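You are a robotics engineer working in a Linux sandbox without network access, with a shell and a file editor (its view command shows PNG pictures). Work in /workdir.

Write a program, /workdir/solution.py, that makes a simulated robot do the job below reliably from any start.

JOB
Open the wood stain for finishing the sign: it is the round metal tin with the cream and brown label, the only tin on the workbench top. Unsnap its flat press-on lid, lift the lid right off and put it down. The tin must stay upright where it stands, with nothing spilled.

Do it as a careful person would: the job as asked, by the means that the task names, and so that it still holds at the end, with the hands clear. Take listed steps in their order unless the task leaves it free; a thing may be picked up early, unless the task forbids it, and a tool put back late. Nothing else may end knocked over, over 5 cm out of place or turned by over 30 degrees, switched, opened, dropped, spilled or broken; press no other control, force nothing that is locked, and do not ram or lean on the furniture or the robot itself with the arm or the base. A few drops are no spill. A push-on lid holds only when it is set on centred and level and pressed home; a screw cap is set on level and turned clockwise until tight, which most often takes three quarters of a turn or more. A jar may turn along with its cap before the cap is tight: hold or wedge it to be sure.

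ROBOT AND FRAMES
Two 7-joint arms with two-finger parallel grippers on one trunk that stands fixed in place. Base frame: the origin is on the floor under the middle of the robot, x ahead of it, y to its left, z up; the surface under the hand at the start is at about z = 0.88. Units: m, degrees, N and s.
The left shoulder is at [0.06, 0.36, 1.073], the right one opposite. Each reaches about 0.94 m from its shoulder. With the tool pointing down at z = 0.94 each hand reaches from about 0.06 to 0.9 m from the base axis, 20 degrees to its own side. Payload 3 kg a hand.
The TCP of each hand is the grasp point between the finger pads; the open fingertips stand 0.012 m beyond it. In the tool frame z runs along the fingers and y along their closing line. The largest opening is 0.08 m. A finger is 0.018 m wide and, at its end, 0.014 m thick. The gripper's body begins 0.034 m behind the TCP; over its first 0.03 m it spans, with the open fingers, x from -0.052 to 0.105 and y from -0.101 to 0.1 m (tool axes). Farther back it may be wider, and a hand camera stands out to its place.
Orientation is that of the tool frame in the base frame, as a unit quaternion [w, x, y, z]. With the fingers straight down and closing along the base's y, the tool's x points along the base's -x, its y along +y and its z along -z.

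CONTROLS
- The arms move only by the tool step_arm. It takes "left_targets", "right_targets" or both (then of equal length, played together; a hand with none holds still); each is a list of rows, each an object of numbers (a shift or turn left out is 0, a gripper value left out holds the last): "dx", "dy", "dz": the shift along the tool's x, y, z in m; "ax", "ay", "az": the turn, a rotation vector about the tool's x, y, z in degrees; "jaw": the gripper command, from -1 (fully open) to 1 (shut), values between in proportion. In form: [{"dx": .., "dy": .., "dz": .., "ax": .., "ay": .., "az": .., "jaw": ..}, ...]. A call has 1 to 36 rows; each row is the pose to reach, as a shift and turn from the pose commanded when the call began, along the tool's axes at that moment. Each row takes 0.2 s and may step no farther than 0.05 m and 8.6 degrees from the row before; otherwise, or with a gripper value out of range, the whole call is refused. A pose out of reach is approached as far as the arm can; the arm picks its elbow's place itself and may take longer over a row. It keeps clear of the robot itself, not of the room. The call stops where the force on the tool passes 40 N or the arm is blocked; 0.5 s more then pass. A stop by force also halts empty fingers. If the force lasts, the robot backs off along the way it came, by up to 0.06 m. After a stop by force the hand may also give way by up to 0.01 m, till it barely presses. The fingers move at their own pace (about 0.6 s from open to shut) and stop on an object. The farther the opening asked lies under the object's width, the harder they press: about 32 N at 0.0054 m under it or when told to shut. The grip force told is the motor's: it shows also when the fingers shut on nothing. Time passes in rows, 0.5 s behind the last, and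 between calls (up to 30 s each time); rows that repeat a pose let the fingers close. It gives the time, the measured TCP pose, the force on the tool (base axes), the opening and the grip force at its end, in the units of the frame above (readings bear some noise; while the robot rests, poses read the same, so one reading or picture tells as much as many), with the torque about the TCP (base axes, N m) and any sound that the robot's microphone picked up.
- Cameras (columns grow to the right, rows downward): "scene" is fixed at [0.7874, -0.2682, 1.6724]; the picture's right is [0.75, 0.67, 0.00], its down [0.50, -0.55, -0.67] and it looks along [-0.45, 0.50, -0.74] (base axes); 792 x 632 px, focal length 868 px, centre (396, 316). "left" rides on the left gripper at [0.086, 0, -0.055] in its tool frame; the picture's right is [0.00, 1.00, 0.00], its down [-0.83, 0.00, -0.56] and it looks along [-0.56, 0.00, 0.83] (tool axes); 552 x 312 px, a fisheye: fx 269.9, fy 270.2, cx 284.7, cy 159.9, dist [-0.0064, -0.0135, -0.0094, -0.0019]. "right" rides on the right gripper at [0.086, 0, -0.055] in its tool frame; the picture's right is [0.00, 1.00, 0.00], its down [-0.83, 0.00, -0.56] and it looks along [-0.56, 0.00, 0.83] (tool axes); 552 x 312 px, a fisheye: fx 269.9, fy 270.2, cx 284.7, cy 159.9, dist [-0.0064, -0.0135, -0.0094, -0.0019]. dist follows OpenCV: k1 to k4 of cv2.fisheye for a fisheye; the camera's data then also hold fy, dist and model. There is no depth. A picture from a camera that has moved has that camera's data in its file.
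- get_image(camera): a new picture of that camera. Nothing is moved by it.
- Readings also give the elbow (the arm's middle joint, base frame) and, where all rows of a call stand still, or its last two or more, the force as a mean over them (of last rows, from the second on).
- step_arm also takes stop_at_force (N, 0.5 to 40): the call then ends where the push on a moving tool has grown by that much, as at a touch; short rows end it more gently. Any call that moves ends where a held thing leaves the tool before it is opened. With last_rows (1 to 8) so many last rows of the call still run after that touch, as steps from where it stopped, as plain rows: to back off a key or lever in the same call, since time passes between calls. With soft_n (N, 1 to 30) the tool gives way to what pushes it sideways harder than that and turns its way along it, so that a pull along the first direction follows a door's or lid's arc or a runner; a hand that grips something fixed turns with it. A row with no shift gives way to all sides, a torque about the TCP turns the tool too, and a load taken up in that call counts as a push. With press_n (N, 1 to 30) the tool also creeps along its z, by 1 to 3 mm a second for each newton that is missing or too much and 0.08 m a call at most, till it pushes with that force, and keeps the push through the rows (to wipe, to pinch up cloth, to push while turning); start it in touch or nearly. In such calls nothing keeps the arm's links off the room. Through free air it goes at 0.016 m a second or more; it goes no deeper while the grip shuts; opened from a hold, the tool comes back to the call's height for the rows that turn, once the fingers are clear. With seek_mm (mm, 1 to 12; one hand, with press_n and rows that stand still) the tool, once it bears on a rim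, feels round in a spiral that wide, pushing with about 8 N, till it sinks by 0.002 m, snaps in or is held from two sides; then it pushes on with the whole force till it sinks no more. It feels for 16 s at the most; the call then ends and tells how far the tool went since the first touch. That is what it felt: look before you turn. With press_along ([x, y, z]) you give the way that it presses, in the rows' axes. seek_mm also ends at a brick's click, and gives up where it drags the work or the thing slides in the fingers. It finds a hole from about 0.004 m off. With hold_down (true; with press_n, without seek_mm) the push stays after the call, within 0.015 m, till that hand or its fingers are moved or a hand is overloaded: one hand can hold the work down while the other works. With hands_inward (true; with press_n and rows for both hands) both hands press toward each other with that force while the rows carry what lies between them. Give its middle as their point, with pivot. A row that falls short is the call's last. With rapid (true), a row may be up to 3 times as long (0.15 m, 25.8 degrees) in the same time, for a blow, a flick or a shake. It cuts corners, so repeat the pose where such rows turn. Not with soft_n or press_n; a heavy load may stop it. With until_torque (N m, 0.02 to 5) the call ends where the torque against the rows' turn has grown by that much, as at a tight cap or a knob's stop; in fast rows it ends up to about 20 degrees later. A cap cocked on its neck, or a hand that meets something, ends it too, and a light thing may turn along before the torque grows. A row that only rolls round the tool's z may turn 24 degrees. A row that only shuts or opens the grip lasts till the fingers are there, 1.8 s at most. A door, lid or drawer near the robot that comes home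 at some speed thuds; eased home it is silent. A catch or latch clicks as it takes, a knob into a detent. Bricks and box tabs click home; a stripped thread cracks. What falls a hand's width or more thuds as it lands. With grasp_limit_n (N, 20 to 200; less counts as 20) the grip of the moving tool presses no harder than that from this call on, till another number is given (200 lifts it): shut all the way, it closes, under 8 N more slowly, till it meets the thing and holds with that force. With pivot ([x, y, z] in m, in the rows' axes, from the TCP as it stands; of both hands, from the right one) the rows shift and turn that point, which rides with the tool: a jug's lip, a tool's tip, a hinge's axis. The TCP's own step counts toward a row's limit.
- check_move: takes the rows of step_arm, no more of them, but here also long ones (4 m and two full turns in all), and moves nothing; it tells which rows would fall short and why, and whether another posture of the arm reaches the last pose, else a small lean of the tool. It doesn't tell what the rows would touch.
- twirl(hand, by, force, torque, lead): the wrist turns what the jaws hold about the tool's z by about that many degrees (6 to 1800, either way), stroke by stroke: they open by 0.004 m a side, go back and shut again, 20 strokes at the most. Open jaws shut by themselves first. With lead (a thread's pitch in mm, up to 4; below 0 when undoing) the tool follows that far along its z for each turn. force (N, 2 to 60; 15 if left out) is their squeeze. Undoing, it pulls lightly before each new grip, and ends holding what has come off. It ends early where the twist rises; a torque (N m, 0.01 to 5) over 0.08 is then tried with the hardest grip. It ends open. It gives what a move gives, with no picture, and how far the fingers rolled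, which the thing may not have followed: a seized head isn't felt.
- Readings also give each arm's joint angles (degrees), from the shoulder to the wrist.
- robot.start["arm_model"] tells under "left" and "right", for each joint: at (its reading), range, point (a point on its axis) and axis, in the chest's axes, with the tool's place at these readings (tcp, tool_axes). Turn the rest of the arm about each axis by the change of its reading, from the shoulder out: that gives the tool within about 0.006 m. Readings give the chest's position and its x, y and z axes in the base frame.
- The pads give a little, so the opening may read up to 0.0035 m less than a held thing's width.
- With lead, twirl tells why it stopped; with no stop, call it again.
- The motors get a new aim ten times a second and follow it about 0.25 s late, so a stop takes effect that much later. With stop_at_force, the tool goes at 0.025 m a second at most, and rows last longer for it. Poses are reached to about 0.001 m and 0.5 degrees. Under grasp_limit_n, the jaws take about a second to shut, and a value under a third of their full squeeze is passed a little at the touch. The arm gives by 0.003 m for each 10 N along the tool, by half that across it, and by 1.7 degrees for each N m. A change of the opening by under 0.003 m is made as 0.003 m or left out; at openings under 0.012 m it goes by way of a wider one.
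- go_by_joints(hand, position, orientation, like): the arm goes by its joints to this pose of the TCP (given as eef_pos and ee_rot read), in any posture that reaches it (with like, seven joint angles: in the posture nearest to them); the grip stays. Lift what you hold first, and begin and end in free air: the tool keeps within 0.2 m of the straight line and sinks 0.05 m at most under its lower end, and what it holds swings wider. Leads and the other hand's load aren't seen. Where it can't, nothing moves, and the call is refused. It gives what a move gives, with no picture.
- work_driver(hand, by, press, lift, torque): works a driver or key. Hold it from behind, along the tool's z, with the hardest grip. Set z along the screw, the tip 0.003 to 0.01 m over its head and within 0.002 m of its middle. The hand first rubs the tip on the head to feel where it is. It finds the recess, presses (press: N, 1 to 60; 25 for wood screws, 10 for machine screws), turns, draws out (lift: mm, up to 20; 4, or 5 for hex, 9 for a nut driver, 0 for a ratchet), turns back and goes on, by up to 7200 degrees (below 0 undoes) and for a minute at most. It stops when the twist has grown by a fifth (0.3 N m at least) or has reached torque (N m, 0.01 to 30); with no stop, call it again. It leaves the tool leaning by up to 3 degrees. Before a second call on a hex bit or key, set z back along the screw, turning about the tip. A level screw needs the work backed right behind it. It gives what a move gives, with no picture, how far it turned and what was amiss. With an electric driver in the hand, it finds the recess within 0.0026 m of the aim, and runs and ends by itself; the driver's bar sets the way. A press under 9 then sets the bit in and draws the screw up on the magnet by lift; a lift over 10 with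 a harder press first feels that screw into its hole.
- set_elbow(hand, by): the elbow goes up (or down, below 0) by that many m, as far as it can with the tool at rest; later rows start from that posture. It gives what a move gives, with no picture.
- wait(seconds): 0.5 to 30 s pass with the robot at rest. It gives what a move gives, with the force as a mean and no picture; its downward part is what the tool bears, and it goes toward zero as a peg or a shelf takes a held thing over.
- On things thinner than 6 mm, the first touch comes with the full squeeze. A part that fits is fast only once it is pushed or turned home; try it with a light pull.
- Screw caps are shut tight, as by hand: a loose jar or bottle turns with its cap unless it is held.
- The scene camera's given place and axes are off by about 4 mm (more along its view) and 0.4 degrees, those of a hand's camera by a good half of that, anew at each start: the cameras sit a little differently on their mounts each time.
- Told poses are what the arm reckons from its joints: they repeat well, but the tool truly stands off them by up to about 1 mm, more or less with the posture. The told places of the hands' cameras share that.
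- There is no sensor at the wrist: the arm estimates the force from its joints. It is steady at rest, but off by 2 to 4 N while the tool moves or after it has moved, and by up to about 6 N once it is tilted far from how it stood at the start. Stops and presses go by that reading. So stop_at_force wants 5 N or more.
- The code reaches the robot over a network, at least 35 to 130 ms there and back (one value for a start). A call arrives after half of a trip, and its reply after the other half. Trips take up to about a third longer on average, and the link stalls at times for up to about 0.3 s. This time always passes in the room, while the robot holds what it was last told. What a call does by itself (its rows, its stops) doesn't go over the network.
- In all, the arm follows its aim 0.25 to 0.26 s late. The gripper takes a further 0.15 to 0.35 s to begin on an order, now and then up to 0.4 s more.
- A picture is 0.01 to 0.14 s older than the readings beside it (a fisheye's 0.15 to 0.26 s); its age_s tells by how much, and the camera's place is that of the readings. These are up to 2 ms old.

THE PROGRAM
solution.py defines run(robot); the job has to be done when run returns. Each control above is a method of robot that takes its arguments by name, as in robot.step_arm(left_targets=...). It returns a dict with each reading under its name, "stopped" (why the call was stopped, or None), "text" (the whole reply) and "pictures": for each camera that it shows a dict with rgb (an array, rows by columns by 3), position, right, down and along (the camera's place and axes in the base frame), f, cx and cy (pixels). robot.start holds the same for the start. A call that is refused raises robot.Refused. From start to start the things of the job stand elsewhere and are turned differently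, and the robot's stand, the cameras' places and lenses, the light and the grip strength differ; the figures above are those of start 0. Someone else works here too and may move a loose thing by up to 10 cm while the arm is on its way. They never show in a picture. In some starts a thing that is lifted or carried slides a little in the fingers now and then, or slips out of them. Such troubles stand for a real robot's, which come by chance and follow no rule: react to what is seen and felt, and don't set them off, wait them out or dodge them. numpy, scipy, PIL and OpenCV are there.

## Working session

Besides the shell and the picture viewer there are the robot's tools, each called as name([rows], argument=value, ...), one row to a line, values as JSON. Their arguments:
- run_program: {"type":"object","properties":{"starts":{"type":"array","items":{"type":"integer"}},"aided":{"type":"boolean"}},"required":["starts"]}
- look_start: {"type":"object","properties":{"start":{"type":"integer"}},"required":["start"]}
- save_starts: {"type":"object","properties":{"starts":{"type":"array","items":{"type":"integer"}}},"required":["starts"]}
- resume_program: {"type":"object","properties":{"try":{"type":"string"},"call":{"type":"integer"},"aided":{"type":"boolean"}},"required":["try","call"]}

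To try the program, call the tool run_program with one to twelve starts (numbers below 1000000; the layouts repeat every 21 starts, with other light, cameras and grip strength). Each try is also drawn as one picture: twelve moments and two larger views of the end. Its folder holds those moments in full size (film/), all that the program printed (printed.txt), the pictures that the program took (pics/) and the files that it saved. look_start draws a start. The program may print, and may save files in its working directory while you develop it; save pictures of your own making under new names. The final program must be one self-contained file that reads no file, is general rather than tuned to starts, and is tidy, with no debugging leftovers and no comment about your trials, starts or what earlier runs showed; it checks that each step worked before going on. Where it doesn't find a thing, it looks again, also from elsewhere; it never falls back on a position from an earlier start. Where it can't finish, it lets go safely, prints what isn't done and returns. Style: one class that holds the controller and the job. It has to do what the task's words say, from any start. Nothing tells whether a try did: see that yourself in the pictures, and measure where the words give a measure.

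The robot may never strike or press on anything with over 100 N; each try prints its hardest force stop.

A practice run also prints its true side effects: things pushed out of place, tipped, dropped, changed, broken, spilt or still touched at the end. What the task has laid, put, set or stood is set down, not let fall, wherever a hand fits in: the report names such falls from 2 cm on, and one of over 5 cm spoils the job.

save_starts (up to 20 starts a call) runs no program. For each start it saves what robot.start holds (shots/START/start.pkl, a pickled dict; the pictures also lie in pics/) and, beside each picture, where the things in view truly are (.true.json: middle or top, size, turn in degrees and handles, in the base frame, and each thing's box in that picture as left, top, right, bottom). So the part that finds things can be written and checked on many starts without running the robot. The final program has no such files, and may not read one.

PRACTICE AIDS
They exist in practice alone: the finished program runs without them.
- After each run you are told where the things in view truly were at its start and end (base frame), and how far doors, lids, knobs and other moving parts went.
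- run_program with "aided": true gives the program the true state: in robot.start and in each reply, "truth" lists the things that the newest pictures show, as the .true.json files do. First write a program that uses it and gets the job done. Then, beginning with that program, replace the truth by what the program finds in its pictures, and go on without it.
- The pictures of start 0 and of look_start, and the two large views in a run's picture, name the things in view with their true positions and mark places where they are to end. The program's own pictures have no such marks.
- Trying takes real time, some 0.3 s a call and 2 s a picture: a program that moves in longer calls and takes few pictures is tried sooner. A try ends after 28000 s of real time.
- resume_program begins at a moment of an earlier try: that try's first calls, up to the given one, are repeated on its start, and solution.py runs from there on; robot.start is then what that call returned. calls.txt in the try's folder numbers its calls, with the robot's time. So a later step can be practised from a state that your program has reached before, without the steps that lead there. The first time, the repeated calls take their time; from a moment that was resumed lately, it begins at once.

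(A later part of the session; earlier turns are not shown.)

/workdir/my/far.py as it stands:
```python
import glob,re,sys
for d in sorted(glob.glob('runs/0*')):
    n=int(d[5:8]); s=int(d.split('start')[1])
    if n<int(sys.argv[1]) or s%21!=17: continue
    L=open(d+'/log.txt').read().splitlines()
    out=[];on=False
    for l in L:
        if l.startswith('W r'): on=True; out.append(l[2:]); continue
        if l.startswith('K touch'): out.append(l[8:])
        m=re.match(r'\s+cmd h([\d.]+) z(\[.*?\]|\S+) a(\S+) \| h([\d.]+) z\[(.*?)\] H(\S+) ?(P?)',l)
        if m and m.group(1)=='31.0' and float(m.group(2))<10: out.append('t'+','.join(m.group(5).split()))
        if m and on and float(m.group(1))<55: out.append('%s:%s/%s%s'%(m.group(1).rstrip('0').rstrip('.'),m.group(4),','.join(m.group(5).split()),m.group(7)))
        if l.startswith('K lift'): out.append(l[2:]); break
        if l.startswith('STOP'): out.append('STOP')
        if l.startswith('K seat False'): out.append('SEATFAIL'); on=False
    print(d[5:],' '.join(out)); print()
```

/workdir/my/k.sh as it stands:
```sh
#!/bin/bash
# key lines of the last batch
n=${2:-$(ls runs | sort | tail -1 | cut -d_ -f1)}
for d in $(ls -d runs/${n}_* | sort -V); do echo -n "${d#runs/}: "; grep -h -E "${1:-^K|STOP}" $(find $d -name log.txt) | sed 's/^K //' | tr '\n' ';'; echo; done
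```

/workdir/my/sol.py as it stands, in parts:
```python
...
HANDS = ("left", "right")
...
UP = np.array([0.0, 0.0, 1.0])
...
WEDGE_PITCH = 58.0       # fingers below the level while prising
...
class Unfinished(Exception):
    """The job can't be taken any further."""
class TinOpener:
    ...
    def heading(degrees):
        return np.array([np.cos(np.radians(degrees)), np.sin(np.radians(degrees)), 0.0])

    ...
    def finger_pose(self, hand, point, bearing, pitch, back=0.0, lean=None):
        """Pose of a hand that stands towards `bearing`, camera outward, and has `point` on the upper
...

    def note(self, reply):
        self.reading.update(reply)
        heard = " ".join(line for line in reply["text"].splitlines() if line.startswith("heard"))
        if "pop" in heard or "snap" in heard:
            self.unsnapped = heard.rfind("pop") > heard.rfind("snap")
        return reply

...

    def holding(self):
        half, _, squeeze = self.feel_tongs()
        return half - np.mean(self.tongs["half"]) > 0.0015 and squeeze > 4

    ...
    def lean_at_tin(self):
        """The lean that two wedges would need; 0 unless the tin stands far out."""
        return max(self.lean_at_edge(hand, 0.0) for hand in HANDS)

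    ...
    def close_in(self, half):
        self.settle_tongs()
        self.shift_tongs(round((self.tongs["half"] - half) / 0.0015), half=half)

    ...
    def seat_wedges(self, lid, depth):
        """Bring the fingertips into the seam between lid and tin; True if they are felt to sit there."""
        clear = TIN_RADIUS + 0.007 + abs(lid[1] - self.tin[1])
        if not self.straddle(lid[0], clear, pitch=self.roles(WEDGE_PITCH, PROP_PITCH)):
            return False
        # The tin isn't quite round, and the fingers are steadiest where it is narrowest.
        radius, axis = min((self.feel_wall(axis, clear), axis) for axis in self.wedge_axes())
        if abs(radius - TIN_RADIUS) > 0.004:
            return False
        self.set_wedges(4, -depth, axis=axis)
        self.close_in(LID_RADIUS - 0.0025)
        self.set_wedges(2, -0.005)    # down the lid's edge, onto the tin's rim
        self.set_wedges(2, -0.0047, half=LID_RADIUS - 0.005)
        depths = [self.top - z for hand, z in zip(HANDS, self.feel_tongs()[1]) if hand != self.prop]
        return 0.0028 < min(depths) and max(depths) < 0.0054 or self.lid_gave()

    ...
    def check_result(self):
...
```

run_program(starts=[353,374,395,416,437,458,479,500,521,542])

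```text
start 353: the program ran to its end; ended at 271 s after 157 calls; force stops 0; side effects: none; picture: runs/055_start353/film.png
truly, at the start (base frame, m): wood stain tin middle [0.866, 0.011, 0.938], turned -45.0 degrees; index card middle [0.559, -0.332, 0.881], turned -131.0 degrees; rubber stamp middle [0.658, -0.431, 0.919], turned -135.0 degrees; pencil middle [0.686, -0.12, 0.884], turned -123.0 degrees; paint brush middle [0.803, -0.152, 0.888], turned -140.0 degrees; stirring rod middle [0.859, -0.208, 0.883], turned -130.0 degrees; steel parts dish middle [0.439, -0.495, 0.901], turned -45.0 degrees; paper cup middle [0.923, -0.357, 0.936], turned -45.0 degrees; right workbench drawer middle [0.663, -0.28, 0.759], slid to 0.0 (shut 0.0, open 0.385); lid middle [0.866, 0.011, 0.999], turned -45.0 degrees; funnel middle [0.856, -0.53, 0.942], turned -45.0 degrees; kitchen scale tare button middle [0.565, -0.643, 0.899], slid to -0.0 (shut 0.0, open 0.002)
truly, at the end (base frame, m): wood stain tin middle [0.855, 0.009, 0.938], turned -41.0 degrees; lid middle [0.575, -0.191, 0.882], turned -41.0 degrees; index card middle [0.559, -0.332, 0.881], turned -131.0 degrees; pencil middle [0.686, -0.12, 0.884], turned -123.0 degrees; rubber stamp middle [0.658, -0.431, 0.919], turned -135.0 degrees; steel parts dish middle [0.439, -0.495, 0.901], turned -45.0 degrees
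truly, parts that move: right workbench drawer slides from 0 (shut) to 385 (open) mm: 0 at the start, 0 to 0 on the way, 0 at the end; kitchen scale tare button slides from 0 (shut) to 2 (open) mm: -0 at the start, -0 to -0 on the way, -0 at the end
Done: the tin stands open and its lid lies on the bench.

start 374: the program ran to its end; ended at 98 s after 56 calls; force stops 0; side effects: none; picture: runs/055_start374/film.png
truly, at the start (base frame, m): wood stain tin middle [0.866, 0.011, 0.938], turned -45.0 degrees; rubber stamp middle [0.658, -0.431, 0.919], turned -135.0 degrees; index card middle [0.559, -0.332, 0.881], turned -131.0 degrees; pencil middle [0.686, -0.12, 0.884], turned -123.0 degrees; steel parts dish middle [0.438, -0.495, 0.901], turned -45.0 degrees; paint brush middle [0.803, -0.152, 0.888], turned -140.0 degrees; paper cup middle [0.923, -0.357, 0.936], turned -45.0 degrees; stirring rod middle [0.859, -0.209, 0.883], turned -130.0 degrees; funnel middle [0.856, -0.53, 0.942], turned -45.0 degrees
truly, at the end (base frame, m): wood stain tin middle [0.866, 0.014, 0.938], turned -46.0 degrees; lid middle [0.513, -0.246, 0.882], turned -101.0 degrees; index card middle [0.559, -0.332, 0.881], turned -131.0 degrees; pencil middle [0.686, -0.12, 0.884], turned -123.0 degrees; rubber stamp middle [0.658, -0.431, 0.919], turned -135.0 degrees; steel parts dish middle [0.438, -0.495, 0.901], turned -45.0 degrees
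truly, parts that move: right workbench drawer slides from 0 (shut) to 385 (open) mm: 0 at the start, 0 to 0 on the way, 0 at the end; kitchen scale tare button slides from 0 (shut) to 2 (open) mm: -0 at the start, -0 to -0 on the way, -0 at the end
Done: the tin stands open and its lid lies on the bench.

start 395: the program ran to its end; ended at 93 s after 54 calls; force stops 0; side effects: none; picture: runs/055_start395/film.png
truly, at the start (base frame, m): wood stain tin middle [0.866, 0.011, 0.938], turned -45.0 degrees; index card middle [0.559, -0.332, 0.881], turned -131.0 degrees; rubber stamp middle [0.658, -0.431, 0.919], turned -135.0 degrees; pencil middle [0.686, -0.12, 0.884], turned -123.0 degrees; steel parts dish middle [0.439, -0.495, 0.901], turned -45.0 degrees; paint brush middle [0.803, -0.152, 0.888], turned -140.0 degrees; stirring rod middle [0.859, -0.208, 0.883], turned -130.0 degrees; right workbench drawer middle [0.663, -0.28, 0.759], slid to 0.0 (shut 0.0, open 0.385); paper cup middle [0.923, -0.357, 0.936], turned -45.0 degrees; funnel middle [0.856, -0.53, 0.942], turned -45.0 degrees; kitchen scale tare button middle [0.565, -0.643, 0.899], slid to -0.0 (shut 0.0, open 0.002); lid middle [0.866, 0.011, 0.999], turned -45.0 degrees; kitchen scale middle [0.665, -0.664, 0.889], turned -135.0 degrees
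truly, at the end (base frame, m): wood stain tin middle [0.865, 0.012, 0.938], turned -46.0 degrees; lid middle [0.506, -0.251, 0.882], turned -102.0 degrees; index card middle [0.559, -0.332, 0.881], turned -131.0 degrees; pencil middle [0.686, -0.12, 0.884], turned -123.0 degrees; rubber stamp middle [0.658, -0.431, 0.919], turned -135.0 degrees; steel parts dish middle [0.439, -0.495, 0.901], turned -45.0 degrees
truly, parts that move: right workbench drawer slides from 0 (shut) to 385 (open) mm: 0 at the start, 0 to 0 on the way, 0 at the end; kitchen scale tare button slides from 0 (shut) to 2 (open) mm: -0 at the start, -0 to -0 on the way, -0 at the end
Done: the tin stands open and its lid lies on the bench.

start 416: the program ran to its end; ended at 80 s after 49 calls; force stops 0; side effects: none; picture: runs/055_start416/film.png
truly, at the start (base frame, m): wood stain tin middle [0.866, 0.011, 0.938], turned -45.0 degrees; index card middle [0.559, -0.332, 0.881], turned -131.0 degrees; rubber stamp middle [0.658, -0.431, 0.919], turned -135.0 degrees; pencil middle [0.686, -0.12, 0.884], turned -123.0 degrees; steel parts dish middle [0.439, -0.495, 0.901], turned -45.0 degrees; paint brush middle [0.803, -0.152, 0.888], turned -140.0 degrees; lid middle [0.866, 0.011, 0.999], turned -45.0 degrees
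truly, at the end (base frame, m): wood stain tin middle [0.866, 0.012, 0.938], turned -46.0 degrees; lid middle [0.557, -0.215, 0.882], turned -56.0 degrees; index card middle [0.558, -0.341, 0.881], turned -131.0 degrees; pencil middle [0.686, -0.12, 0.884], turned -123.0 degrees; rubber stamp middle [0.658, -0.431, 0.919], turned -135.0 degrees; steel parts dish middle [0.439, -0.495, 0.901], turned -45.0 degrees
truly, parts that move: right workbench drawer slides from 0 (shut) to 385 (open) mm: 0 at the start, 0 to 0 on the way, 0 at the end; kitchen scale tare button slides from 0 (shut) to 2 (open) mm: -0 at the start, -0 to -0 on the way, -0 at the end
Done: the tin stands open and its lid lies on the bench.

start 437: the program ran to its end; ended at 80 s after 51 calls; force stops 0; side effects: none; picture: runs/055_start437/film.png
truly, at the start (base frame, m): wood stain tin middle [0.866, 0.011, 0.938], turned -45.0 degrees; index card middle [0.559, -0.332, 0.881], turned -131.0 degrees; pencil middle [0.686, -0.12, 0.884], turned -123.0 degrees; rubber stamp middle [0.658, -0.431, 0.919], turned -135.0 degrees; paint brush middle [0.803, -0.152, 0.888], turned -140.0 degrees; lid middle [0.866, 0.011, 0.999], turned -45.0 degrees; steel parts dish middle [0.438, -0.495, 0.901], turned -45.0 degrees; stirring rod middle [0.859, -0.209, 0.883], turned -130.0 degrees; right workbench drawer middle [0.663, -0.28, 0.759], slid to 0.0 (shut 0.0, open 0.385)
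truly, at the end (base frame, m): wood stain tin middle [0.866, 0.015, 0.938], turned -46.0 degrees; lid middle [0.572, -0.191, 0.882], turned -41.0 degrees; index card middle [0.559, -0.332, 0.881], turned -131.0 degrees; pencil middle [0.686, -0.12, 0.884], turned -123.0 degrees; rubber stamp middle [0.658, -0.431, 0.919], turned -135.0 degrees; steel parts dish middle [0.438, -0.495, 0.901], turned -45.0 degrees
truly, parts that move: right workbench drawer slides from 0 (shut) to 385 (open) mm: 0 at the start, 0 to 0 on the way, 0 at the end; kitchen scale tare button slides from 0 (shut) to 2 (open) mm: -0 at the start, -0 to -0 on the way, -0 at the end
Done: the tin stands open and its lid lies on the bench.

start 458: the program ran to its end; ended at 79 s after 48 calls; force stops 0; side effects: none; picture: runs/055_start458/film.png
truly, at the start (base frame, m): wood stain tin middle [0.866, 0.011, 0.938], turned -45.0 degrees; index card middle [0.559, -0.332, 0.881], turned -131.0 degrees; pencil middle [0.686, -0.12, 0.884], turned -123.0 degrees; rubber stamp middle [0.658, -0.431, 0.919], turned -135.0 degrees; paint brush middle [0.803, -0.152, 0.888], turned -140.0 degrees; lid middle [0.866, 0.011, 0.999], turned -45.0 degrees; steel parts dish middle [0.438, -0.495, 0.901], turned -45.0 degrees; stirring rod middle [0.859, -0.209, 0.883], turned -130.0 degrees; right workbench drawer middle [0.663, -0.28, 0.759], slid to 0.0 (shut 0.0, open 0.385)
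truly, at the end (base frame, m): wood stain tin middle [0.866, 0.011, 0.938], turned -46.0 degrees; lid middle [0.539, -0.223, 0.882], turned -57.0 degrees; index card middle [0.559, -0.336, 0.881], turned -131.0 degrees; pencil middle [0.686, -0.12, 0.884], turned -123.0 degrees; rubber stamp middle [0.658, -0.431, 0.919], turned -135.0 degrees; steel parts dish middle [0.438, -0.495, 0.901], turned -45.0 degrees
truly, parts that move: right workbench drawer slides from 0 (shut) to 385 (open) mm: 0 at the start, 0 to 0 on the way, 0 at the end; kitchen scale tare button slides from 0 (shut) to 2 (open) mm: -0 at the start, -0 to -0 on the way, -0 at the end
Done: the tin stands open and its lid lies on the bench.

start 479: the program ran to its end; ended at 94 s after 57 calls; force stops 0; side effects: none; picture: runs/055_start479/film.png
truly, at the start (base frame, m): wood stain tin middle [0.866, 0.011, 0.938], turned -45.0 degrees; index card middle [0.559, -0.332, 0.881], turned -131.0 degrees; rubber stamp middle [0.658, -0.431, 0.919], turned -135.0 degrees; pencil middle [0.686, -0.12, 0.884], turned -123.0 degrees; steel parts dish middle [0.439, -0.495, 0.901], turned -45.0 degrees; paint brush middle [0.803, -0.152, 0.888], turned -140.0 degrees
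truly, at the end (base frame, m): wood stain tin middle [0.864, 0.013, 0.938], turned -47.0 degrees; lid middle [0.506, -0.244, 0.882], turned -101.0 degrees; index card middle [0.559, -0.332, 0.881], turned -131.0 degrees; pencil middle [0.686, -0.12, 0.884], turned -123.0 degrees; rubber stamp middle [0.658, -0.431, 0.919], turned -135.0 degrees; steel parts dish middle [0.439, -0.495, 0.901], turned -45.0 degrees
truly, parts that move: right workbench drawer slides from 0 (shut) to 385 (open) mm: 0 at the start, 0 to 0 on the way, 0 at the end; kitchen scale tare button slides from 0 (shut) to 2 (open) mm: -0 at the start, -0 to -0 on the way, -0 at the end
Done: the tin stands open and its lid lies on the bench.

start 500: the program ran to its end; ended at 85 s after 49 calls; force stops 0; side effects: none; picture: runs/055_start500/film.png
truly, at the start (base frame, m): wood stain tin middle [0.866, 0.011, 0.938], turned -45.0 degrees; index card middle [0.559, -0.332, 0.881], turned -131.0 degrees; rubber stamp middle [0.658, -0.431, 0.919], turned -135.0 degrees; steel parts dish middle [0.438, -0.495, 0.901], turned -45.0 degrees; pencil middle [0.686, -0.12, 0.884], turned -123.0 degrees; lid middle [0.866, 0.011, 0.999], turned -45.0 degrees; paint brush middle [0.803, -0.152, 0.888], turned -140.0 degrees; right workbench drawer middle [0.663, -0.28, 0.759], slid to 0.0 (shut 0.0, open 0.385)
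truly, at the end (base frame, m): wood stain tin middle [0.865, 0.011, 0.938], turned -46.0 degrees; lid middle [0.563, -0.202, 0.882], turned -87.0 degrees; index card middle [0.559, -0.332, 0.881], turned -131.0 degrees; pencil middle [0.686, -0.12, 0.884], turned -123.0 degrees; rubber stamp middle [0.658, -0.431, 0.919], turned -135.0 degrees; steel parts dish middle [0.438, -0.495, 0.901], turned -45.0 degrees
truly, parts that move: right workbench drawer slides from 0 (shut) to 385 (open) mm: 0 at the start, 0 to 0 on the way, 0 at the end; kitchen scale tare button slides from 0 (shut) to 2 (open) mm: -0 at the start, -0 to -0 on the way, -0 at the end
Done: the tin stands open and its lid lies on the bench.

start 521: the program ran to its end; ended at 79 s after 49 calls; force stops 0; side effects: none; picture: runs/055_start521/film.png
truly, at the start (base frame, m): wood stain tin middle [0.866, 0.011, 0.938], turned -45.0 degrees; index card middle [0.559, -0.332, 0.881], turned -131.0 degrees; rubber stamp middle [0.658, -0.431, 0.919], turned -135.0 degrees; pencil middle [0.686, -0.12, 0.884], turned -123.0 degrees; paint brush middle [0.803, -0.152, 0.888], turned -140.0 degrees; stirring rod middle [0.859, -0.208, 0.883], turned -130.0 degrees; paper cup middle [0.923, -0.357, 0.936], turned -45.0 degrees; lid middle [0.866, 0.011, 0.999], turned -45.0 degrees; right workbench drawer middle [0.663, -0.28, 0.759], slid to 0.0 (shut 0.0, open 0.385); steel parts dish middle [0.439, -0.495, 0.901], turned -45.0 degrees; funnel middle [0.856, -0.53, 0.942], turned -45.0 degrees
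truly, at the end (base frame, m): wood stain tin middle [0.866, 0.012, 0.938], turned -47.0 degrees; lid middle [0.565, -0.201, 0.882], turned -56.0 degrees; index card middle [0.558, -0.341, 0.881], turned -132.0 degrees; pencil middle [0.686, -0.12, 0.884], turned -123.0 degrees; rubber stamp middle [0.658, -0.431, 0.919], turned -135.0 degrees; steel parts dish middle [0.439, -0.495, 0.901], turned -45.0 degrees
truly, parts that move: right workbench drawer slides from 0 (shut) to 385 (open) mm: 0 at the start, 0 to 0 on the way, 0 at the end; kitchen scale tare button slides from 0 (shut) to 2 (open) mm: -0 at the start, -0 to -0 on the way, -0 at the end
Done: the tin stands open and its lid lies on the bench.

start 542: the program ran to its end; ended at 85 s after 50 calls; force stops 0; side effects: none; picture: runs/055_start542/film.png
truly, at the start (base frame, m): wood stain tin middle [0.866, 0.011, 0.938], turned -45.0 degrees; index card middle [0.559, -0.332, 0.881], turned -131.0 degrees; pencil middle [0.686, -0.12, 0.884], turned -123.0 degrees; rubber stamp middle [0.658, -0.431, 0.919], turned -135.0 degrees; paint brush middle [0.803, -0.152, 0.888], turned -140.0 degrees; lid middle [0.866, 0.011, 0.999], turned -45.0 degrees; steel parts dish middle [0.439, -0.495, 0.901], turned -45.0 degrees
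truly, at the end (base frame, m): wood stain tin middle [0.866, 0.013, 0.938], turned -46.0 degrees; lid middle [0.553, -0.214, 0.883], turned -86.0 degrees; index card middle [0.559, -0.332, 0.881], turned -131.0 degrees; pencil middle [0.686, -0.12, 0.884], turned -123.0 degrees; rubber stamp middle [0.658, -0.431, 0.919], turned -135.0 degrees; steel parts dish middle [0.439, -0.495, 0.901], turned -45.0 degrees
truly, parts that move: kitchen scale tare button slides from 0 (shut) to 2 (open) mm: -0 at the start, -0 to -0 on the way, -0 at the end; right workbench drawer slides from 0 (shut) to 385 (open) mm: 0 at the start, 0 to 0 on the way, 0 at the end
Done: the tin stands open and its lid lies on the bench.
```

```bash
cd /workdir && python my/far.py 55; bash my/k.sh | head -1; sed -n 1,400p runs/055_start353/log.txt | grep -v "h60.0\|h72" | cut -c1-120 | head -150
```

```text
055_start353 t9.4,10.2 True 1001.7 r12=52.4 49.5:52.2/-2.9,-6.5 49.5:52.2/-3.,-6.5 47:52.1/-2.5,-6.1 SEATFAIL r-12=52.5 49.5:52.3/-7.5,-3. 49.5:52.1/-7.5,-4.7 47:52.1/-6.7,-4.7 46:48.9/-6.3,-0.7P 39:44.1/-7.2,5.5P 39:40.0/49.7,50.3P lift False 

055_start374 t10.2,9.8 True 1002.0 r12=51.9 49.5:51.8/-3.3,-6. 49.5:51.7/-5.,-6. 47:51.4/-4.9,-5.8 46:51.4/-4.7,-5.9 44:48.8/-1.8,-5.2P 39:44.6/5.,-7.3P 39:45.3/50.7,50.3P lift True 

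055_start395 t9.8,10.2 True 1002.0 r12=52.3 49.5:52.0/-3.2,-6.7 49.5:52.0/-4.3,-6.6 47:51.8/-4.3,-6.2 46:51.8/-4.3,-5.9 44:51.6/-4.2,-5.8 42:48.1/-0.2,-5.3P 39:44.8/5.7,-8.P 39:45.6/51.6,49.6P lift True 

055_start416 t10.3,9.8 True 1002.1 r12=51.8 49.5:51.5/-3.4,-7.5 49.5:51.6/-5.3,-7.5 47:51.1/-5.1,-6.8 46:51.0/-5.1,-6.8 44:51.0/-4.9,-6.8 42:47.3/-0.2,-6.3P 39:44.3/3.8,-7.6P 39:44.2/49.4,49.6P lift True 

055_start437 t10.,10.2 True 1002.0 r12=52.3 49.5:51.9/-3.2,-6.4 49.5:51.9/-4.3,-6.4 47:51.8/-4.2,-6. 46:51.7/-4.3,-5.6 44:48.2/-0.3,-5.3P 39:44.9/5.1,-8.3P 39:45.4/51.1,49.8P lift True 

055_start458 t10.3,10.2 True 1002.3 r12=52.8 49.5:52.5/-3.,-6.1 49.5:52.4/-4.5,-6.1 47:52.0/-4.4,-5.9 46:51.9/-4.4,-5.9 44:49.2/-1.,-5.6P 39:44.8/5.4,-7.6P 39:45.9/51.5,49.9P lift True 

055_start479 t9.9,10.2 True 1002.1 r12=52.2 49.5:52.0/-2.6,-6.5 49.5:51.9/-4.6,-6.5 47:51.5/-4.6,-6. 46:51.4/-4.4,-6. 44:51.4/-4.4,-5.8 42:47.7/-0.1,-4.8P 39:44.4/4.6,-6.4P 39:44.6/50.8,49.9P lift True 

055_start500 t9.4,9.6 True 1001.5 r12=52.2 49.5:52.0/-3.,-6.4 49.5:51.8/-4.2,-6.4 47:51.6/-4.4,-6.4 46:51.6/-4.3,-6.4 44:48.4/-0.5,-7.P 39:44.5/4.5,-8.2P 39:45.5/51.1,48.6P lift True 

055_start521 t9.9,10.3 True 1002.1 r12=52.4 49.5:52.1/-3.3,-6. 49.5:52.1/-4.5,-6. 47:51.8/-4.4,-6.1 46:51.7/-4.4,-6. 44:51.6/-4.4,-6. 42:48.1/-0.1,-5.6P 39:44.7/5.2,-7.9P 39:45.6/50.7,49.4P lift True 

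055_start542 t9.3,10.1 True 1001.7 r12=50.9 49.5:50.5/-3.3,-6.9 49.5:50.6/-4.3,-6.8 47:50.2/-4.2,-6.5 46:50.1/-4.1,-6. 44:50.0/-4.,-5.5 42:47.3/-1.,-5.3P 39:43.3/4.2,-6.5P 39:44.2/49.8,47.9P lift True 

055_start353: cal  lean10;touch True 1001.7;loc  ;seat False 12.0;loc  ;seat True -12.0;drive True P o6;clamp True h44.1 H5;lift False ;loc  ;loc  ;seat True 12.0;drive True P o5;clamp True h44.6 H12;lift False ;loc  ;loc  ;seat True -12.0;drive True P o5;clamp True h43.8 H11;lift False ;loc  ;loc  ;seat True 12.0;drive True P o5;clamp True h49.7 H21;lift True ;down True [ 575. -190.] 15;Done: the tin stands open and its lid lies on the bench.;
K cal  lean10
  cmd h31.0 z13.0 a0 | h31.0 z[12.8 13.1] H2 
  cmd h31.0 z13.0 a0 | h30.8 z[12.8 13. ] H2 
  cmd h31.0 z7.0 a0 | h31.0 z[ 9.4 10.2] H2 
  cmd h50.0 z50.0 a0 | h50.2 z[50.  50.1] H2 
K touch True 1001.7
K loc  
  cmd h49.5 z-7.5 a12 | h52.4 z[-7.3 -7.8] H7 
W r12=52.4
  cmd h49.5 z[-3.  -6.5] a12 | h52.2 z[-2.9 -6.5] H6 
  cmd h49.5 z[-5.  -6.5] a12 | h52.2 z[-3.  -6.5] H6 
  cmd h47.0 z[-4.7 -6.5] a12 | h52.1 z[-2.5 -6.1] H10 
K seat False 12.0
K loc  
  cmd h49.5 z-7.5 a-12 | h52.5 z[-7.4 -7.1] H7 
W r-12=52.5
  cmd h49.5 z[-6.5 -3. ] a-12 | h52.3 z[-7.5 -3. ] H7 
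  cmd h49.5 z[-6.5 -5. ] a-12 | h52.1 z[-7.5 -4.7] H7 
  cmd h47.0 z[-6.5 -4.7] a-12 | h52.1 z[-6.7 -4.7] H10 
K seat True -12.0
   txt heard: pop
  cmd h46.0 z[-6.5 -4. ] a-12 | h48.9 z[-6.3 -0.7] H6 P
K drive True P o6
  cmd h39.0 z[-6.5  3. ] a-12 | h44.1 z[-7.2  5.5] H5 P
K clamp True h44.1 H5
  cmd h39.0 z50.0 a-12 | h40.0 z[49.7 50.3] H4 P
K lift False 
  cmd h39.0 z4.0 a-12 | h40.2 z[3.1 4.1] H5 P
K loc  
  cmd h67.2 z-7.5 a0 | h67.2 z[-7.7 -7.7] H2 P
  cmd h67.2 z-7.5 a0 | h67.3 z[-7.5 -7.7] H1 P
  cmd h67.2 z-7.5 a0 | h67.3 z[-7.2 -7.4] H2 P
  cmd h49.5 z-7.5 a0 | h53.2 z[-7.  -8.1] H9 P
  cmd h67.2 z-7.5 a0 | h67.0 z[-7.  -7.2] H1 P
W r0=53.2
  cmd h67.2 z30.0 a0 | h67.4 z[30.9 29.3] H2 P
  cmd h12.0 z30.0 a0 | h12.2 z[30.6 30.6] H2 P
  cmd h12.0 z1.0 a0 | h11.9 z[8.5 7.4] H1 P
  cmd h12.0 z50.0 a0 | h11.6 z[50.1 50.3] H1 P
K loc  
  cmd h61.7 z-7.5 a0 | h61.9 z[-6.8 -8.1] H1 P
  cmd h61.7 z-7.5 a12 | h61.5 z[-6.8 -7.8] H2 P
  cmd h61.7 z-7.5 a12 | h61.3 z[-7.4 -7.7] H1 P
  cmd h49.5 z-7.5 a12 | h52.8 z[-7.1 -7. ] H8 P
  cmd h61.7 z-7.5 a12 | h61.7 z[-7.4 -7.6] H2 P
W r12=52.8
  cmd h61.7 z[-2.2 -6.5] a12 | h61.7 z[-2.2 -6.2] H2 P
  cmd h61.7 z[-2.2 -6.5] a12 | h61.4 z[-2.3 -6.1] H1 P
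  cmd h49.5 z[-2.2 -6.5] a12 | h50.8 z[-0.6 -5.9] H5 P
  cmd h49.5 z[-5.  -6.5] a12 | h51.1 z[-1.1 -5.9] H6 P
  cmd h47.0 z[-4.7 -6.5] a12 | h50.3 z[-0.7 -5.8] H9 P
K seat True 12.0
K drive True P o5
  cmd h39.0 z[ 3.  -6.5] a12 | h44.6 z[ 5.6 -5.9] H12 P
K clamp True h44.6 H12
  cmd h39.0 z50.0 a12 | h38.9 z[49.9 50.1] H1 P
K lift False 
K loc  
  cmd h62.9 z-7.5 a0 | h62.8 z[-8.1 -7. ] H1 P
  cmd h62.9 z-7.5 a0 | h63.0 z[-7.8 -7.4] H2 P
  cmd h62.9 z-7.5 a0 | h62.8 z[-7.1 -7.5] H1 P
  cmd h49.5 z-7.5 a0 | h53.1 z[-6.8 -7.8] H9 P
  cmd h62.9 z-7.5 a0 | h62.8 z[-7.6 -7.3] H1 P
W r0=53.1
  cmd h62.9 z30.0 a0 | h62.9 z[30.  30.2] H2 P
  cmd h12.0 z30.0 a0 | h11.6 z[30.3 30.3] H2 P
  cmd h12.0 z1.0 a0 | h11.7 z[8.4 7.6] H-0 P
  cmd h12.0 z50.0 a0 | h11.9 z[50.2 49.8] H2 P
K loc  
  cmd h61.2 z-7.5 a0 | h61.2 z[-7.4 -7.6] H1 P
  cmd h61.2 z-7.5 a-12 | h61.2 z[-7.  -7.5] H1 P
  cmd h61.2 z-7.5 a-12 | h61.4 z[-8.1 -7.6] H1 P
  cmd h49.5 z-7.5 a-12 | h52.6 z[-8.  -7.4] H6 P
  cmd h61.2 z-7.5 a-12 | h61.7 z[-7.6 -7. ] H0 P
W r-12=52.6
  cmd h61.2 z[-6.5 -2.2] a-12 | h61.5 z[-6.9 -2.4] H1 P
  cmd h61.2 z[-6.5 -2.2] a-12 | h61.0 z[-5.8 -1.9] H1 P
  cmd h49.5 z[-6.5 -2.2] a-12 | h50.7 z[-5.9 -1. ] H5 P
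  cmd h49.5 z[-6.5 -5. ] a-12 | h50.5 z[-5.8 -1.1] H5 P
  cmd h47.0 z[-6.5 -4.7] a-12 | h50.0 z[-5.9 -0.9] H7 P
K seat True -12.0
K drive True P o5
  cmd h39.0 z[-6.5  3. ] a-12 | h43.8 z[-5.7  5.8] H11 P
K clamp True h43.8 H11
  cmd h39.0 z50.0 a-12 | h38.3 z[50.1 50. ] H2 P
K lift False 
K loc  
  cmd h70.8 z-7.5 a0 | h70.6 z[-6.6 -8.3] H1 P
  cmd h70.8 z-7.5 a0 | h71.0 z[-6.6 -7.4] H1 P
  cmd h70.8 z-7.5 a0 | h70.4 z[-8.3 -7.6] H1 P
  cmd h49.5 z-7.5 a0 | h52.7 z[-7.8 -6.9] H8 P
  cmd h70.8 z-7.5 a0 | h70.4 z[-7.7 -7.3] H1 P
W r0=52.7
  cmd h70.8 z30.0 a0 | h70.6 z[29.3 30.4] H1 P
  cmd h12.0 z30.0 a0 | h12.0 z[29.8 30.5] H1 P
  cmd h12.0 z1.0 a0 | h12.1 z[8.4 7.4] H0 P
  cmd h12.0 z50.0 a0 | h11.8 z[49.7 49.9] H2 P
K loc  
  cmd h60.2 z-7.5 a0 | h59.7 z[-7.7 -7. ] H2 P
  cmd h60.2 z-7.5 a12 | h59.6 z[-8.6 -7.5] H1 P
  cmd h60.2 z-7.5 a12 | h60.4 z[-6.9 -7.4] H2 P
  cmd h49.5 z-7.5 a12 | h53.1 z[-6.5 -6.9] H7 P
  cmd h60.2 z-7.5 a12 | h60.2 z[-7.1 -7.8] H1 P
W r12=53.1
  cmd h60.2 z[-3.6 -6.5] a12 | h60.5 z[-3.3 -6.5] H1 P
  cmd h60.2 z[-3.6 -6.5] a12 | h60.4 z[-3.4 -6.3] H2 P
  cmd h49.5 z[-3.6 -6.5] a12 | h51.4 z[-1.8 -6. ] H6 P
  cmd h49.5 z[-5.  -6.5] a12 | h51.3 z[-1.8 -6. ] H6 P
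  cmd h47.0 z[-4.7 -6.5] a12 | h50.5 z[-1. -6.] H9 P
K seat True 12.0
K drive True P o5
  cmd h39.0 z[ 3.  -6.5] a12 | h49.7 z[ 4.  -5.3] H21 P
K clamp True h49.7 H21
  cmd h39.0 z50.0 a12 | h45.5 z[51.6 49.4] H13 P
K lift True 
  cmd h46.0 z63.0 a15 | h52.4 z[64.2 64.1] H19 P
  cmd h46.0 z-81.3 a15 | h52.3 z[-80.9 -80.3] H19 P
  cmd h46.0 z-91.3 a15 | h52.2 z[-90.8 -89.8] H19 P
  cmd h46.0 z-100.3 a15 | h52.3 z[-100.3  -98.6] H21 P
  cmd h51.0 z-101.8 a15 | h52.4 z[-100.5 -100.9] H7 P
  cmd h58.0 z-101.8 a15 | h56.6 z[-100.2 -100.9] H-1 P
  cmd h63.0 z-98.3 a15 | h62.2 z[-98.1 -97.2] H1 P
  cmd h46.0 z-76.3 a15 | h45.7 z[-76.2 -75.7] H1 P
  cmd h46.0 z63.0 a15 | h44.9 z[63.8 64. ] H1 P
K down True [ 575. -190.] 15
K Done: the tin stands open and its lid lies on the bench.
```

```bash
cd /workdir && sed -i 's/return 0.0028 < min(depths) and max(depths) < 0.0054 or self.lid_gave()/return self.lid_gave() or all(0.0024 < depth < 0.0054 for depth in depths)/' my/sol.py && cp my/sol.py my/sol_v10.py && sed -n 1,72p my/sol.py && sed -n '/# -* finding the work/,$p' my/sol.py
```

```text
"""Open the tin of wood stain and lay its lid on the bench.

The lid is wider than a gripper opens, so the two hands work as one pair of tongs:
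the shut fingertips come in from opposite sides as wedges, seat in the seam under the
lid, prise it up, keep it clamped between them and set it down on bare bench.
Where the tin stands too far out for both hands to face it squarely, only one is a
wedge, and the other props the tin's wall against it.
Lengths are in m, angles in degrees, forces in N.
"""
from contextlib import suppress
from itertools import cycle

import cv2
import numpy as np
from scipy.spatial.transform import Rotation

HANDS = ("left", "right")
SIDE = {"left": 1, "right": -1}
UP = np.array([0.0, 0.0, 1.0])

# The robot.
SHOULDER = np.array([0.06, 0.36, 1.073])
ARM_LENGTH = 0.715       # from the shoulder to the wrist, nearly stretched
WRIST_BEHIND = 0.2104    # the wrist lies behind the TCP...
WRIST_ASIDE = 0.088      # ...and off the tool's axis, to any side
TIP_AHEAD = 0.012        # fingertip beyond the TCP
TIP_WIDTH = 0.017        # of the pad, along the tool's x
TIP_THICKNESS = 0.011    # of both pads together, where they bear
NOTCH = 0.0158           # from the fingertip back to where the lid's edge lodges
WEDGE_PITCH = 58.0       # fingers below the level while prising
PROP_PITCH = 65.0        # a little steeper, so that the lid stays on the wedge
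CARRY_PITCH = 75.0       # steeper, so that the cameras clear the bench
HEEL = TIP_WIDTH * np.cos(np.radians(WEDGE_PITCH))    # how far a wedge's heel lies below its tip
PROP_HEIGHT = -0.0065    # where fingertips prop the tin's wall, from the top of the lid

# For each attempt: how far under the lid's top the wedges first meet its edge, and how hard they may squeeze.
ATTEMPTS = ((0.003, 24), (0.003, 26), (0.0022, 28), (0.0022, 28), (0.0036, 30), (0.0036, 30))

# The work.
BENCH_Z = 0.88
TIN_HEIGHT = 0.121       # with its lid
LID_Z = BENCH_Z + TIN_HEIGHT
TIN_RADIUS = 0.053
LID_RADIUS = 0.052
LID_THICKNESS = 0.0035
DOT_RADIUS = 0.0158      # the orange mark in the middle of the lid

# The plan of the bench on which things are looked for.
CELL = 0.0025
PLAN = np.stack(np.meshgrid(np.arange(0.25, 1.1, CELL), np.arange(-0.75, 0.75, CELL), indexing="ij"), -1)


class Unfinished(Exception):
    """The job can't be taken any further."""


class TinOpener:
    def __init__(self, robot):
        self.robot = robot
        self.reading = dict(robot.start)
        self.aim = {hand: self.pose(hand) for hand in HANDS}    # poses last commanded
        self.tongs = None                                       # state of the pair of hands
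        self.way_back = []                                      # its states that return a held lid to the tin
        self.prop = None                                        # the hand that isn't a wedge, if any
        self.tin = None                                         # middle of the tin's top
        self.top = LID_Z                                        # height of the shut lid, refined by touch
        self.z_error = {hand: 0.0 for hand in HANDS}            # of each arm, found by touch
        self.sight_error = np.zeros(3)                          # of the camera that aims
        self.unsnapped = False

    # ------------------------------------------------------------------ geometry

    # ------------------------------------------------------------------ finding the work

    def raise_hands(self, left_y=0.2, right_y=-0.2, x=0.48):
        """Both hands high above the bench's near side, pointing down."""
        down = np.diag([-1.0, 1.0, -1.0])
        poses = {hand: (np.array([x, y, LID_Z + 0.21]), down) for hand, y in zip(HANDS, (left_y, right_y))}
        self.move(poses, poses)

    def overlook(self, *view):
        self.raise_hands(*view)
        return [self.picture(hand) for hand in HANDS]

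    def search_lid(self, z):
        """Look for the lid at height z, from several places."""
        for view in ((0.2, -0.2, 0.48), (0.35, 0.05, 0.6), (-0.05, -0.35, 0.6)):
            for picture in self.overlook(*view) + [self.picture("scene")]:
                lid = self.find_lid(picture, z)
                if lid is not None:
                    return lid
        return None

    def find_tin(self):
        for camera in ("scene", *HANDS):
            self.tin = self.find_lid(self.robot.start["pictures"][camera], LID_Z)
            if self.tin is not None:
                return
        self.tin = self.search_lid(LID_Z)
        if self.tin is None:
            raise Unfinished("the tin wasn't found")

    def lean_at_edge(self, hand, axis):
        """How far a wedge must lean to reach the lid's edge, with the pair turned by `axis`."""
        bearing = axis + 90 * SIDE[hand]
        return self.lean_needed(hand, self.tin + LID_RADIUS * self.heading(bearing), bearing, WEDGE_PITCH, 0.0)

    def lean_at_tin(self):
        """The lean that two wedges would need; 0 unless the tin stands far out."""
        return max(self.lean_at_edge(hand, 0.0) for hand in HANDS)

    def hover(self, bearing=90):
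        """Both hands above the tin, with the left camera looking at it from `bearing`."""
        poses = {hand: self.finger_pose(hand, self.tin + 0.12 * UP + 0.06 * self.heading(side), side, WEDGE_PITCH,
                                        lean=12 + 1.3 * self.lean_at_tin())
                 for hand, side in zip(HANDS, (bearing, -90))}
        self.move(poses, poses, poses)

    def sight_lid(self, bearing=90):
        self.hover(bearing)
        return self.find_lid(self.picture("left"), LID_Z)

    def calibrate_sight(self):
        """Look at the lid from two sides: the camera's error turns with the hand, the lid doesn't."""
        bearings = (140, 90)
        first, second = (Rotation.from_euler("z", b, degrees=True).as_matrix() for b in bearings)
        for _ in range(5):
            sights = [self.sight_lid(bearing) for bearing in bearings]
            if sights[0] is None or sights[1] is None:
                found = self.search_lid(LID_Z)
                self.tin = self.tin if found is None else found
                continue
            error = np.append(np.linalg.solve((first - second)[:2, :2], (sights[0] - sights[1])[:2]), 0)
            if np.linalg.norm(error) < 0.02 and np.linalg.norm(sights[1] - self.tin) < 0.03:
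                self.sight_error = second @ error
                self.tin = sights[1] - self.sight_error
                return
            self.tin = sights[1]
        raise Unfinished("the tin's place couldn't be made sure of")

    def touch_lid(self):
        """Rest both fingertips on the shut lid to learn its height as each arm reckons it."""
        self.place_tongs(x=self.tin[0], y=self.tin[1], z=self.top + HEEL + 0.03, half=0.031)
        self.shift_tongs(5, z=self.top + HEEL + 0.004)
        self.settle_tongs()
        for depth in np.arange(0.002, 0.0125, 0.0015):
            self.shift_tongs(2, z=self.top + HEEL - depth)
            heights = self.feel_tongs()[1]
            borne = heights - self.tongs["z"]
            if borne.min() > 0.002 or borne.max() > 0.006:
                break
        self.shift_tongs(4, z=self.top + 0.05, half=0.05)
        if borne.min() <= 0.002 or np.ptp(borne) > 0.004:
            return False
        self.top = heights.mean() - HEEL
        self.z_error = {h: self.z_error[h] + z - heights.mean() for h, z in zip(HANDS, heights)}
        return True

    def survey_bench(self):
        """A map of the bench that has a place for the lid."""
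        for x in (0.48, 0.58):
            bench = self.map_bench(self.overlook(0.35, 0.07, x) + self.overlook(-0.07, -0.35, x))
            if self.rank_spots(*bench):
                return bench
        raise Unfinished("no free place for the lid was found")

    def locate_lid(self):
        """The exact place of the lid on the tin, following the tin if it has been moved."""
        for _ in range(4):
            lid = self.sight_lid()
            if lid is None:
                lid = self.search_lid(LID_Z)
                if lid is None:
                    break
            else:
                lid -= self.sight_error
                if np.linalg.norm(lid - self.tin) < 0.025:
                    self.tin = self.tin if self.unsnapped else lid    # a loose lid may lie off centre
                    return lid
            self.tin = lid
        raise Unfinished("the lid isn't seen on the tin, and it hasn't been set down")

    # ------------------------------------------------------------------ the job

    def close_in(self, half):
        self.settle_tongs()
        self.shift_tongs(round((self.tongs["half"] - half) / 0.0015), half=half)

    def straddle(self, x, clear, **state):
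        """Lower the fingertips on both sides of the tin to just under its rim; False if they meet something."""
        return (self.place_tongs(x=x, y=self.tin[1], z=self.top + 0.02, half=clear + 0.01, **state)
                and self.shift_tongs(6, z=self.top - 0.0075, half=clear)
                and self.feel_tongs()[1].max() < self.top - 0.005)

    def feel_wall(self, axis, clear):
        """Close lightly on the tin along this axis, centre the pair on it and part again; the radius felt."""
        self.shift_tongs(1 + round(abs(axis - self.tongs["axis"]) / 5), axis=axis)
        self.close_in(TIN_RADIUS - 0.0035)
        radius, across = self.feel_tongs()[0], self.heading(axis + 90)
        dx, dy, _ = across * (self.misses().mean(0) @ across)
        self.shift_tongs(3, x=self.tongs["x"] + dx, y=self.tongs["y"] + dy, half=clear)
        return radius

    def refit_lid(self, lid):
        """Centre a lid that has fallen back and press it home: lying loose, it leaves no seam for the wedges."""
        clear = TIN_RADIUS + 0.008 + np.linalg.norm(lid - self.tin)
        if self.straddle(self.tin[0], clear, pitch=CARRY_PITCH):
            for axis in (0,) if self.lean_at_tin() else (0, 40, -40, 40, 0):
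                self.feel_wall(axis, clear)
            self.tin[:2] = self.tongs["x"], self.tongs["y"]
            self.shift_tongs(4, z=self.top + 0.03)
            self.shift_tongs(6, half=0.012, pitch=WEDGE_PITCH)
            self.shift_tongs(10, z=self.top + HEEL - 0.008)
        self.shift_tongs(4, z=self.top + 0.05)

    def roles(self, wedge, prop):
        """One value for each hand, by whether it works as a wedge or as the prop."""
        return np.array([prop if hand == self.prop else wedge for hand in HANDS])

    def set_wedges(self, count, height, **change):
        """Shift the pair so that the wedges stand so high over the shut lid, and a prop at its place."""
        return self.shift_tongs(count, z=self.top + self.roles(height, PROP_HEIGHT), **change)

    def wedge_axes(self):
        """Axes of the pair along which the wedges reach the lid's edge without leaning."""
        if self.prop is None:
            return [0.0, -np.copysign(11, self.tin[1])]
        wedge, = set(HANDS) - {self.prop}
        axes = SIDE[wedge] * np.arange(3.0, 40.0, 3.0)
        return [next((axis for axis in axes if not self.lean_at_edge(wedge, axis)), axes[-1])]

    def seat_wedges(self, lid, depth):
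        """Bring the fingertips into the seam between lid and tin; True if they are felt to sit there."""
        clear = TIN_RADIUS + 0.007 + abs(lid[1] - self.tin[1])
        if not self.straddle(lid[0], clear, pitch=self.roles(WEDGE_PITCH, PROP_PITCH)):
            return False
        # The tin isn't quite round, and the fingers are steadiest where it is narrowest.
        radius, axis = min((self.feel_wall(axis, clear), axis) for axis in self.wedge_axes())
        if abs(radius - TIN_RADIUS) > 0.004:
            return False
        self.set_wedges(4, -depth, axis=axis)
        self.close_in(LID_RADIUS - 0.0025)
        self.set_wedges(2, -0.005)    # down the lid's edge, onto the tin's rim
        self.set_wedges(2, -0.0047, half=LID_RADIUS - 0.005)
        depths = [self.top - z for hand, z in zip(HANDS, self.feel_tongs()[1]) if hand != self.prop]
        return self.lid_gave() or all(0.0024 < depth < 0.0054 for depth in depths)

    def lid_gave(self):
        return self.unsnapped or self.feel_tongs()[0] < LID_RADIUS - 0.003

    def drive_wedges(self, limit):
        """Squeeze step by step, up to a force; True if the lid gives."""
        for overlap in np.arange(0.006, 0.025, 0.002):
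            if self.lid_gave() or self.feel_tongs()[2] > limit:
                break
            if not self.set_wedges(1, -0.004, half=LID_RADIUS - overlap):
                break
        return self.lid_gave()

    def clamp_lid(self):
        """Follow through, so that the lid rides up the fingers and lodges; True if it is felt between them."""
        if self.prop is None:
            self.set_wedges(3, -0.002, half=LID_RADIUS - 0.014)
        else:
            self.set_wedges(8, 0.003, half=LID_RADIUS - self.roles(0.019, 0.007))
        return self.holding()

    def lift_lid(self):
        """True if the lid comes up between the hands and leaves the tin open."""
        below = {**self.tongs, "z": np.max(self.tongs["z"]) + 0.001}
        x = self.tongs["x"] - 0.007 * self.lean_at_tin()    # stretched arms draw back, to stay within reach
        self.shift_tongs(10, ease=True, x=x, z=self.top + 0.05)
        held, uncovered = self.holding(), self.stain_shows()
        self.way_back = [below] if held or uncovered else []
        return held and uncovered

    def set_down(self, spots):
        """Carry the lid to the best of the spots that will do; True once it is let go there."""
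        carry = np.radians(CARRY_PITCH)
        self.way_back.append(self.tongs)
        half, high = LID_RADIUS - 0.006, self.top + 0.063
        low = self.top - TIN_HEIGHT + NOTCH * np.sin(carry) + TIP_WIDTH * np.cos(carry)
        for _ in range(12):
            if not spots:
                break
            x, y, axis = spots[0]
            over = dict(x=x, y=y, z=high, half=half, pitch=CARRY_PITCH, axis=axis, back=NOTCH)
            will_do = self.reachable(*self.tongs_path(12, **over), self.tongs_poses(**{**over, "z": low}))
            if will_do:
                self.carry(over)
                if not self.holding():
                    return False
                will_do = self.reachable(*self.tongs_path(12, ease=True, z=low))    # from the posture now taken
            if not will_do:
                spots = [s for s in spots if s[2] != axis or np.hypot(s[0] - x, s[1] - y) > 0.025]
                continue
            if self.lower_lid(low):
                self.way_back = []
                self.shift_tongs(3, z=low - 0.0005, half=LID_RADIUS - 0.001)
                self.shift_tongs(18, half=LID_RADIUS + 0.006)    # the lid slides down the fingers
                self.shift_tongs(3, z=low + 0.003, half=LID_RADIUS + 0.011)
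                self.shift_tongs(5, z=low + 0.025, half=half)    # the hands leave the way they came
                self.shift_tongs(10, ease=True, z=high)
                return True
            self.shift_tongs(12, ease=True, z=high)
            spots = [s for s in spots if np.hypot(s[0] - x, s[1] - y) > 0.05]
        raise Unfinished("the lid couldn't be put down anywhere")

    def carry(self, state):
        way = np.linalg.norm([state[k] - self.tongs[k] for k in "xyz"]) + abs(state["axis"] - self.tongs["axis"]) / 250
        return self.shift_tongs(int(way / 0.016) + 6, ease=True, **state)

    def lower_lid(self, z):
        """Take the lid down to the bench; False if something is felt in the way."""
        for count, gap in ((12, 0.02), (3, 0.01), (3, 0.001)):
            went = self.shift_tongs(count, ease=count > 3, z=z + gap)
            if not went or self.feel_tongs()[1].mean() - self.tongs["z"] > 0.003:
                return False
        return True

    def let_go(self):
        """Bring the hands back down to the tin if they may have the lid, then part and raise them."""
        while self.way_back:
            self.carry(self.way_back.pop())
        if np.mean(self.tongs["half"]) < LID_RADIUS:
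            self.shift_tongs(14, half=LID_RADIUS + 0.008)
        self.shift_tongs(4, z=self.top + 0.06, half=LID_RADIUS + 0.02)

    def check_result(self):
        z = self.top - TIN_HEIGHT + LID_THICKNESS
        lid_lies = (any(self.find_lid(self.picture(hand), z) is not None for hand in HANDS)
                    or self.search_lid(z) is not None)
        self.hover()
        if not lid_lies:
            raise Unfinished("the lid isn't seen lying on the bench")
        if not self.stain_shows():
            raise Unfinished("the open tin isn't seen in its place")

    def open_tin(self):
        self.find_tin()
        for _ in range(3):
            self.calibrate_sight()
            if self.touch_lid():
                break
        else:
            raise Unfinished("the lid couldn't be felt")
        bench = self.survey_bench()
        props = cycle(HANDS if self.tin[1] < 0 else HANDS[::-1])
        for (depth, limit), prop in zip(ATTEMPTS, props):
            if self.unsnapped:
                self.refit_lid(self.locate_lid())
            lid = self.locate_lid()
            self.prop = prop if self.lean_at_tin() else None
            if (self.seat_wedges(lid, depth) and self.drive_wedges(limit) and self.clamp_lid() and self.lift_lid()
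                    and self.set_down(self.rank_spots(*bench))):
                return self.check_result()
            self.let_go()
        raise Unfinished("the lid couldn't be lifted off")

    def run(self):
        try:
            self.open_tin()
            print("Done: the tin stands open and its lid lies on the bench.")
        except (Unfinished, self.robot.Refused) as reason:
            print("Not done:", reason)
        with suppress(self.robot.Refused):
            if self.way_back:
                self.let_go()
            self.raise_hands()


def run(robot):
    TinOpener(robot).run()
```

```bash
cd /workdir && python - <<'EOF'
s=open('my/sol.py').read()
def rep(a,b,n=1):
    global s
    assert s.count(a)==n,(a,s.count(a))
    s=s.replace(a,b)
rep('''class Unfinished(Exception):
    """The job can't be taken any further."""


class TinOpener:
''','''class TinOpener:
    """The control of both arms and the job. A step that can't be taken any further raises RuntimeError."""

''')
rep('''Unfinished("the tin wasn't found")''','''RuntimeError("the tin is still shut, as it wasn't found")''')
rep('''Unfinished("the tin's place couldn't be made sure of")''','''RuntimeError("the tin is still shut, as its place couldn't be made sure of")''')
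rep('''Unfinished("no free place for the lid was found")''','''RuntimeError("the tin is still shut, as no free place for the lid was found")''')
rep('''Unfinished("the lid isn't seen on the tin, and it hasn't been set down")''','''RuntimeError("the lid hasn't been put down, and it isn't seen on the tin")''')
rep('''Unfinished("the lid couldn't be felt")''','''RuntimeError("the tin is still shut, as its lid couldn't be felt")''')
s=s.replace('raise Unfinished(','raise RuntimeError(').replace('except (Unfinished,','except (RuntimeError,')
assert 'Unfinished' not in s
rep('''        """Both hands above the tin, with the left camera looking at it from `bearing`."""
        poses = {hand: self.finger_pose(hand, self.tin + 0.12 * UP + 0.06 * self.heading(side), side, WEDGE_PITCH,
                                        lean=12 + 1.3 * self.lean_at_tin())
                 for hand, side in zip(HANDS, (bearing, -90))}
''','''        """Both hands above the tin, with the left camera looking at it from `bearing`."""
        lean = 12 + 1.3 * self.lean_at_tin()    # ample and alike for each bearing, so that the views compare
        poses = {hand: self.finger_pose(hand, self.tin + 0.12 * UP + 0.06 * self.heading(side), side, WEDGE_PITCH,
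                                        lean=lean)
                 for hand, side in zip(HANDS, (bearing, -90))}
''')
rep('''    def close_in(self, half):
''','''    def close_in(self, half):
        """From free air, bring the hands slowly together."""
''')
rep('''    def check_result(self):
''','''    def check_result(self):
        """See that the lid lies level on the bench and that the tin stands open in its place."""
''')
rep('''    def holding(self):
''','''    def holding(self):
        """Whether something keeps the hands apart."""
''')
rep('''    def note(self, reply):
''','''    def note(self, reply):
        """Keep a reply's readings, and what its sounds tell of the lid."""
''')
open('my/sol.py','w').write(s)
EOF
awk 'length>120{print FILENAME": "FNR}' my/sol.py; cat my/sol.py my/dbg.py > solution.py; python -c "import solution"; python -m pyflakes my/sol.py 2>&1 | head
```

```text
python3.13: No module named pyflakes
```

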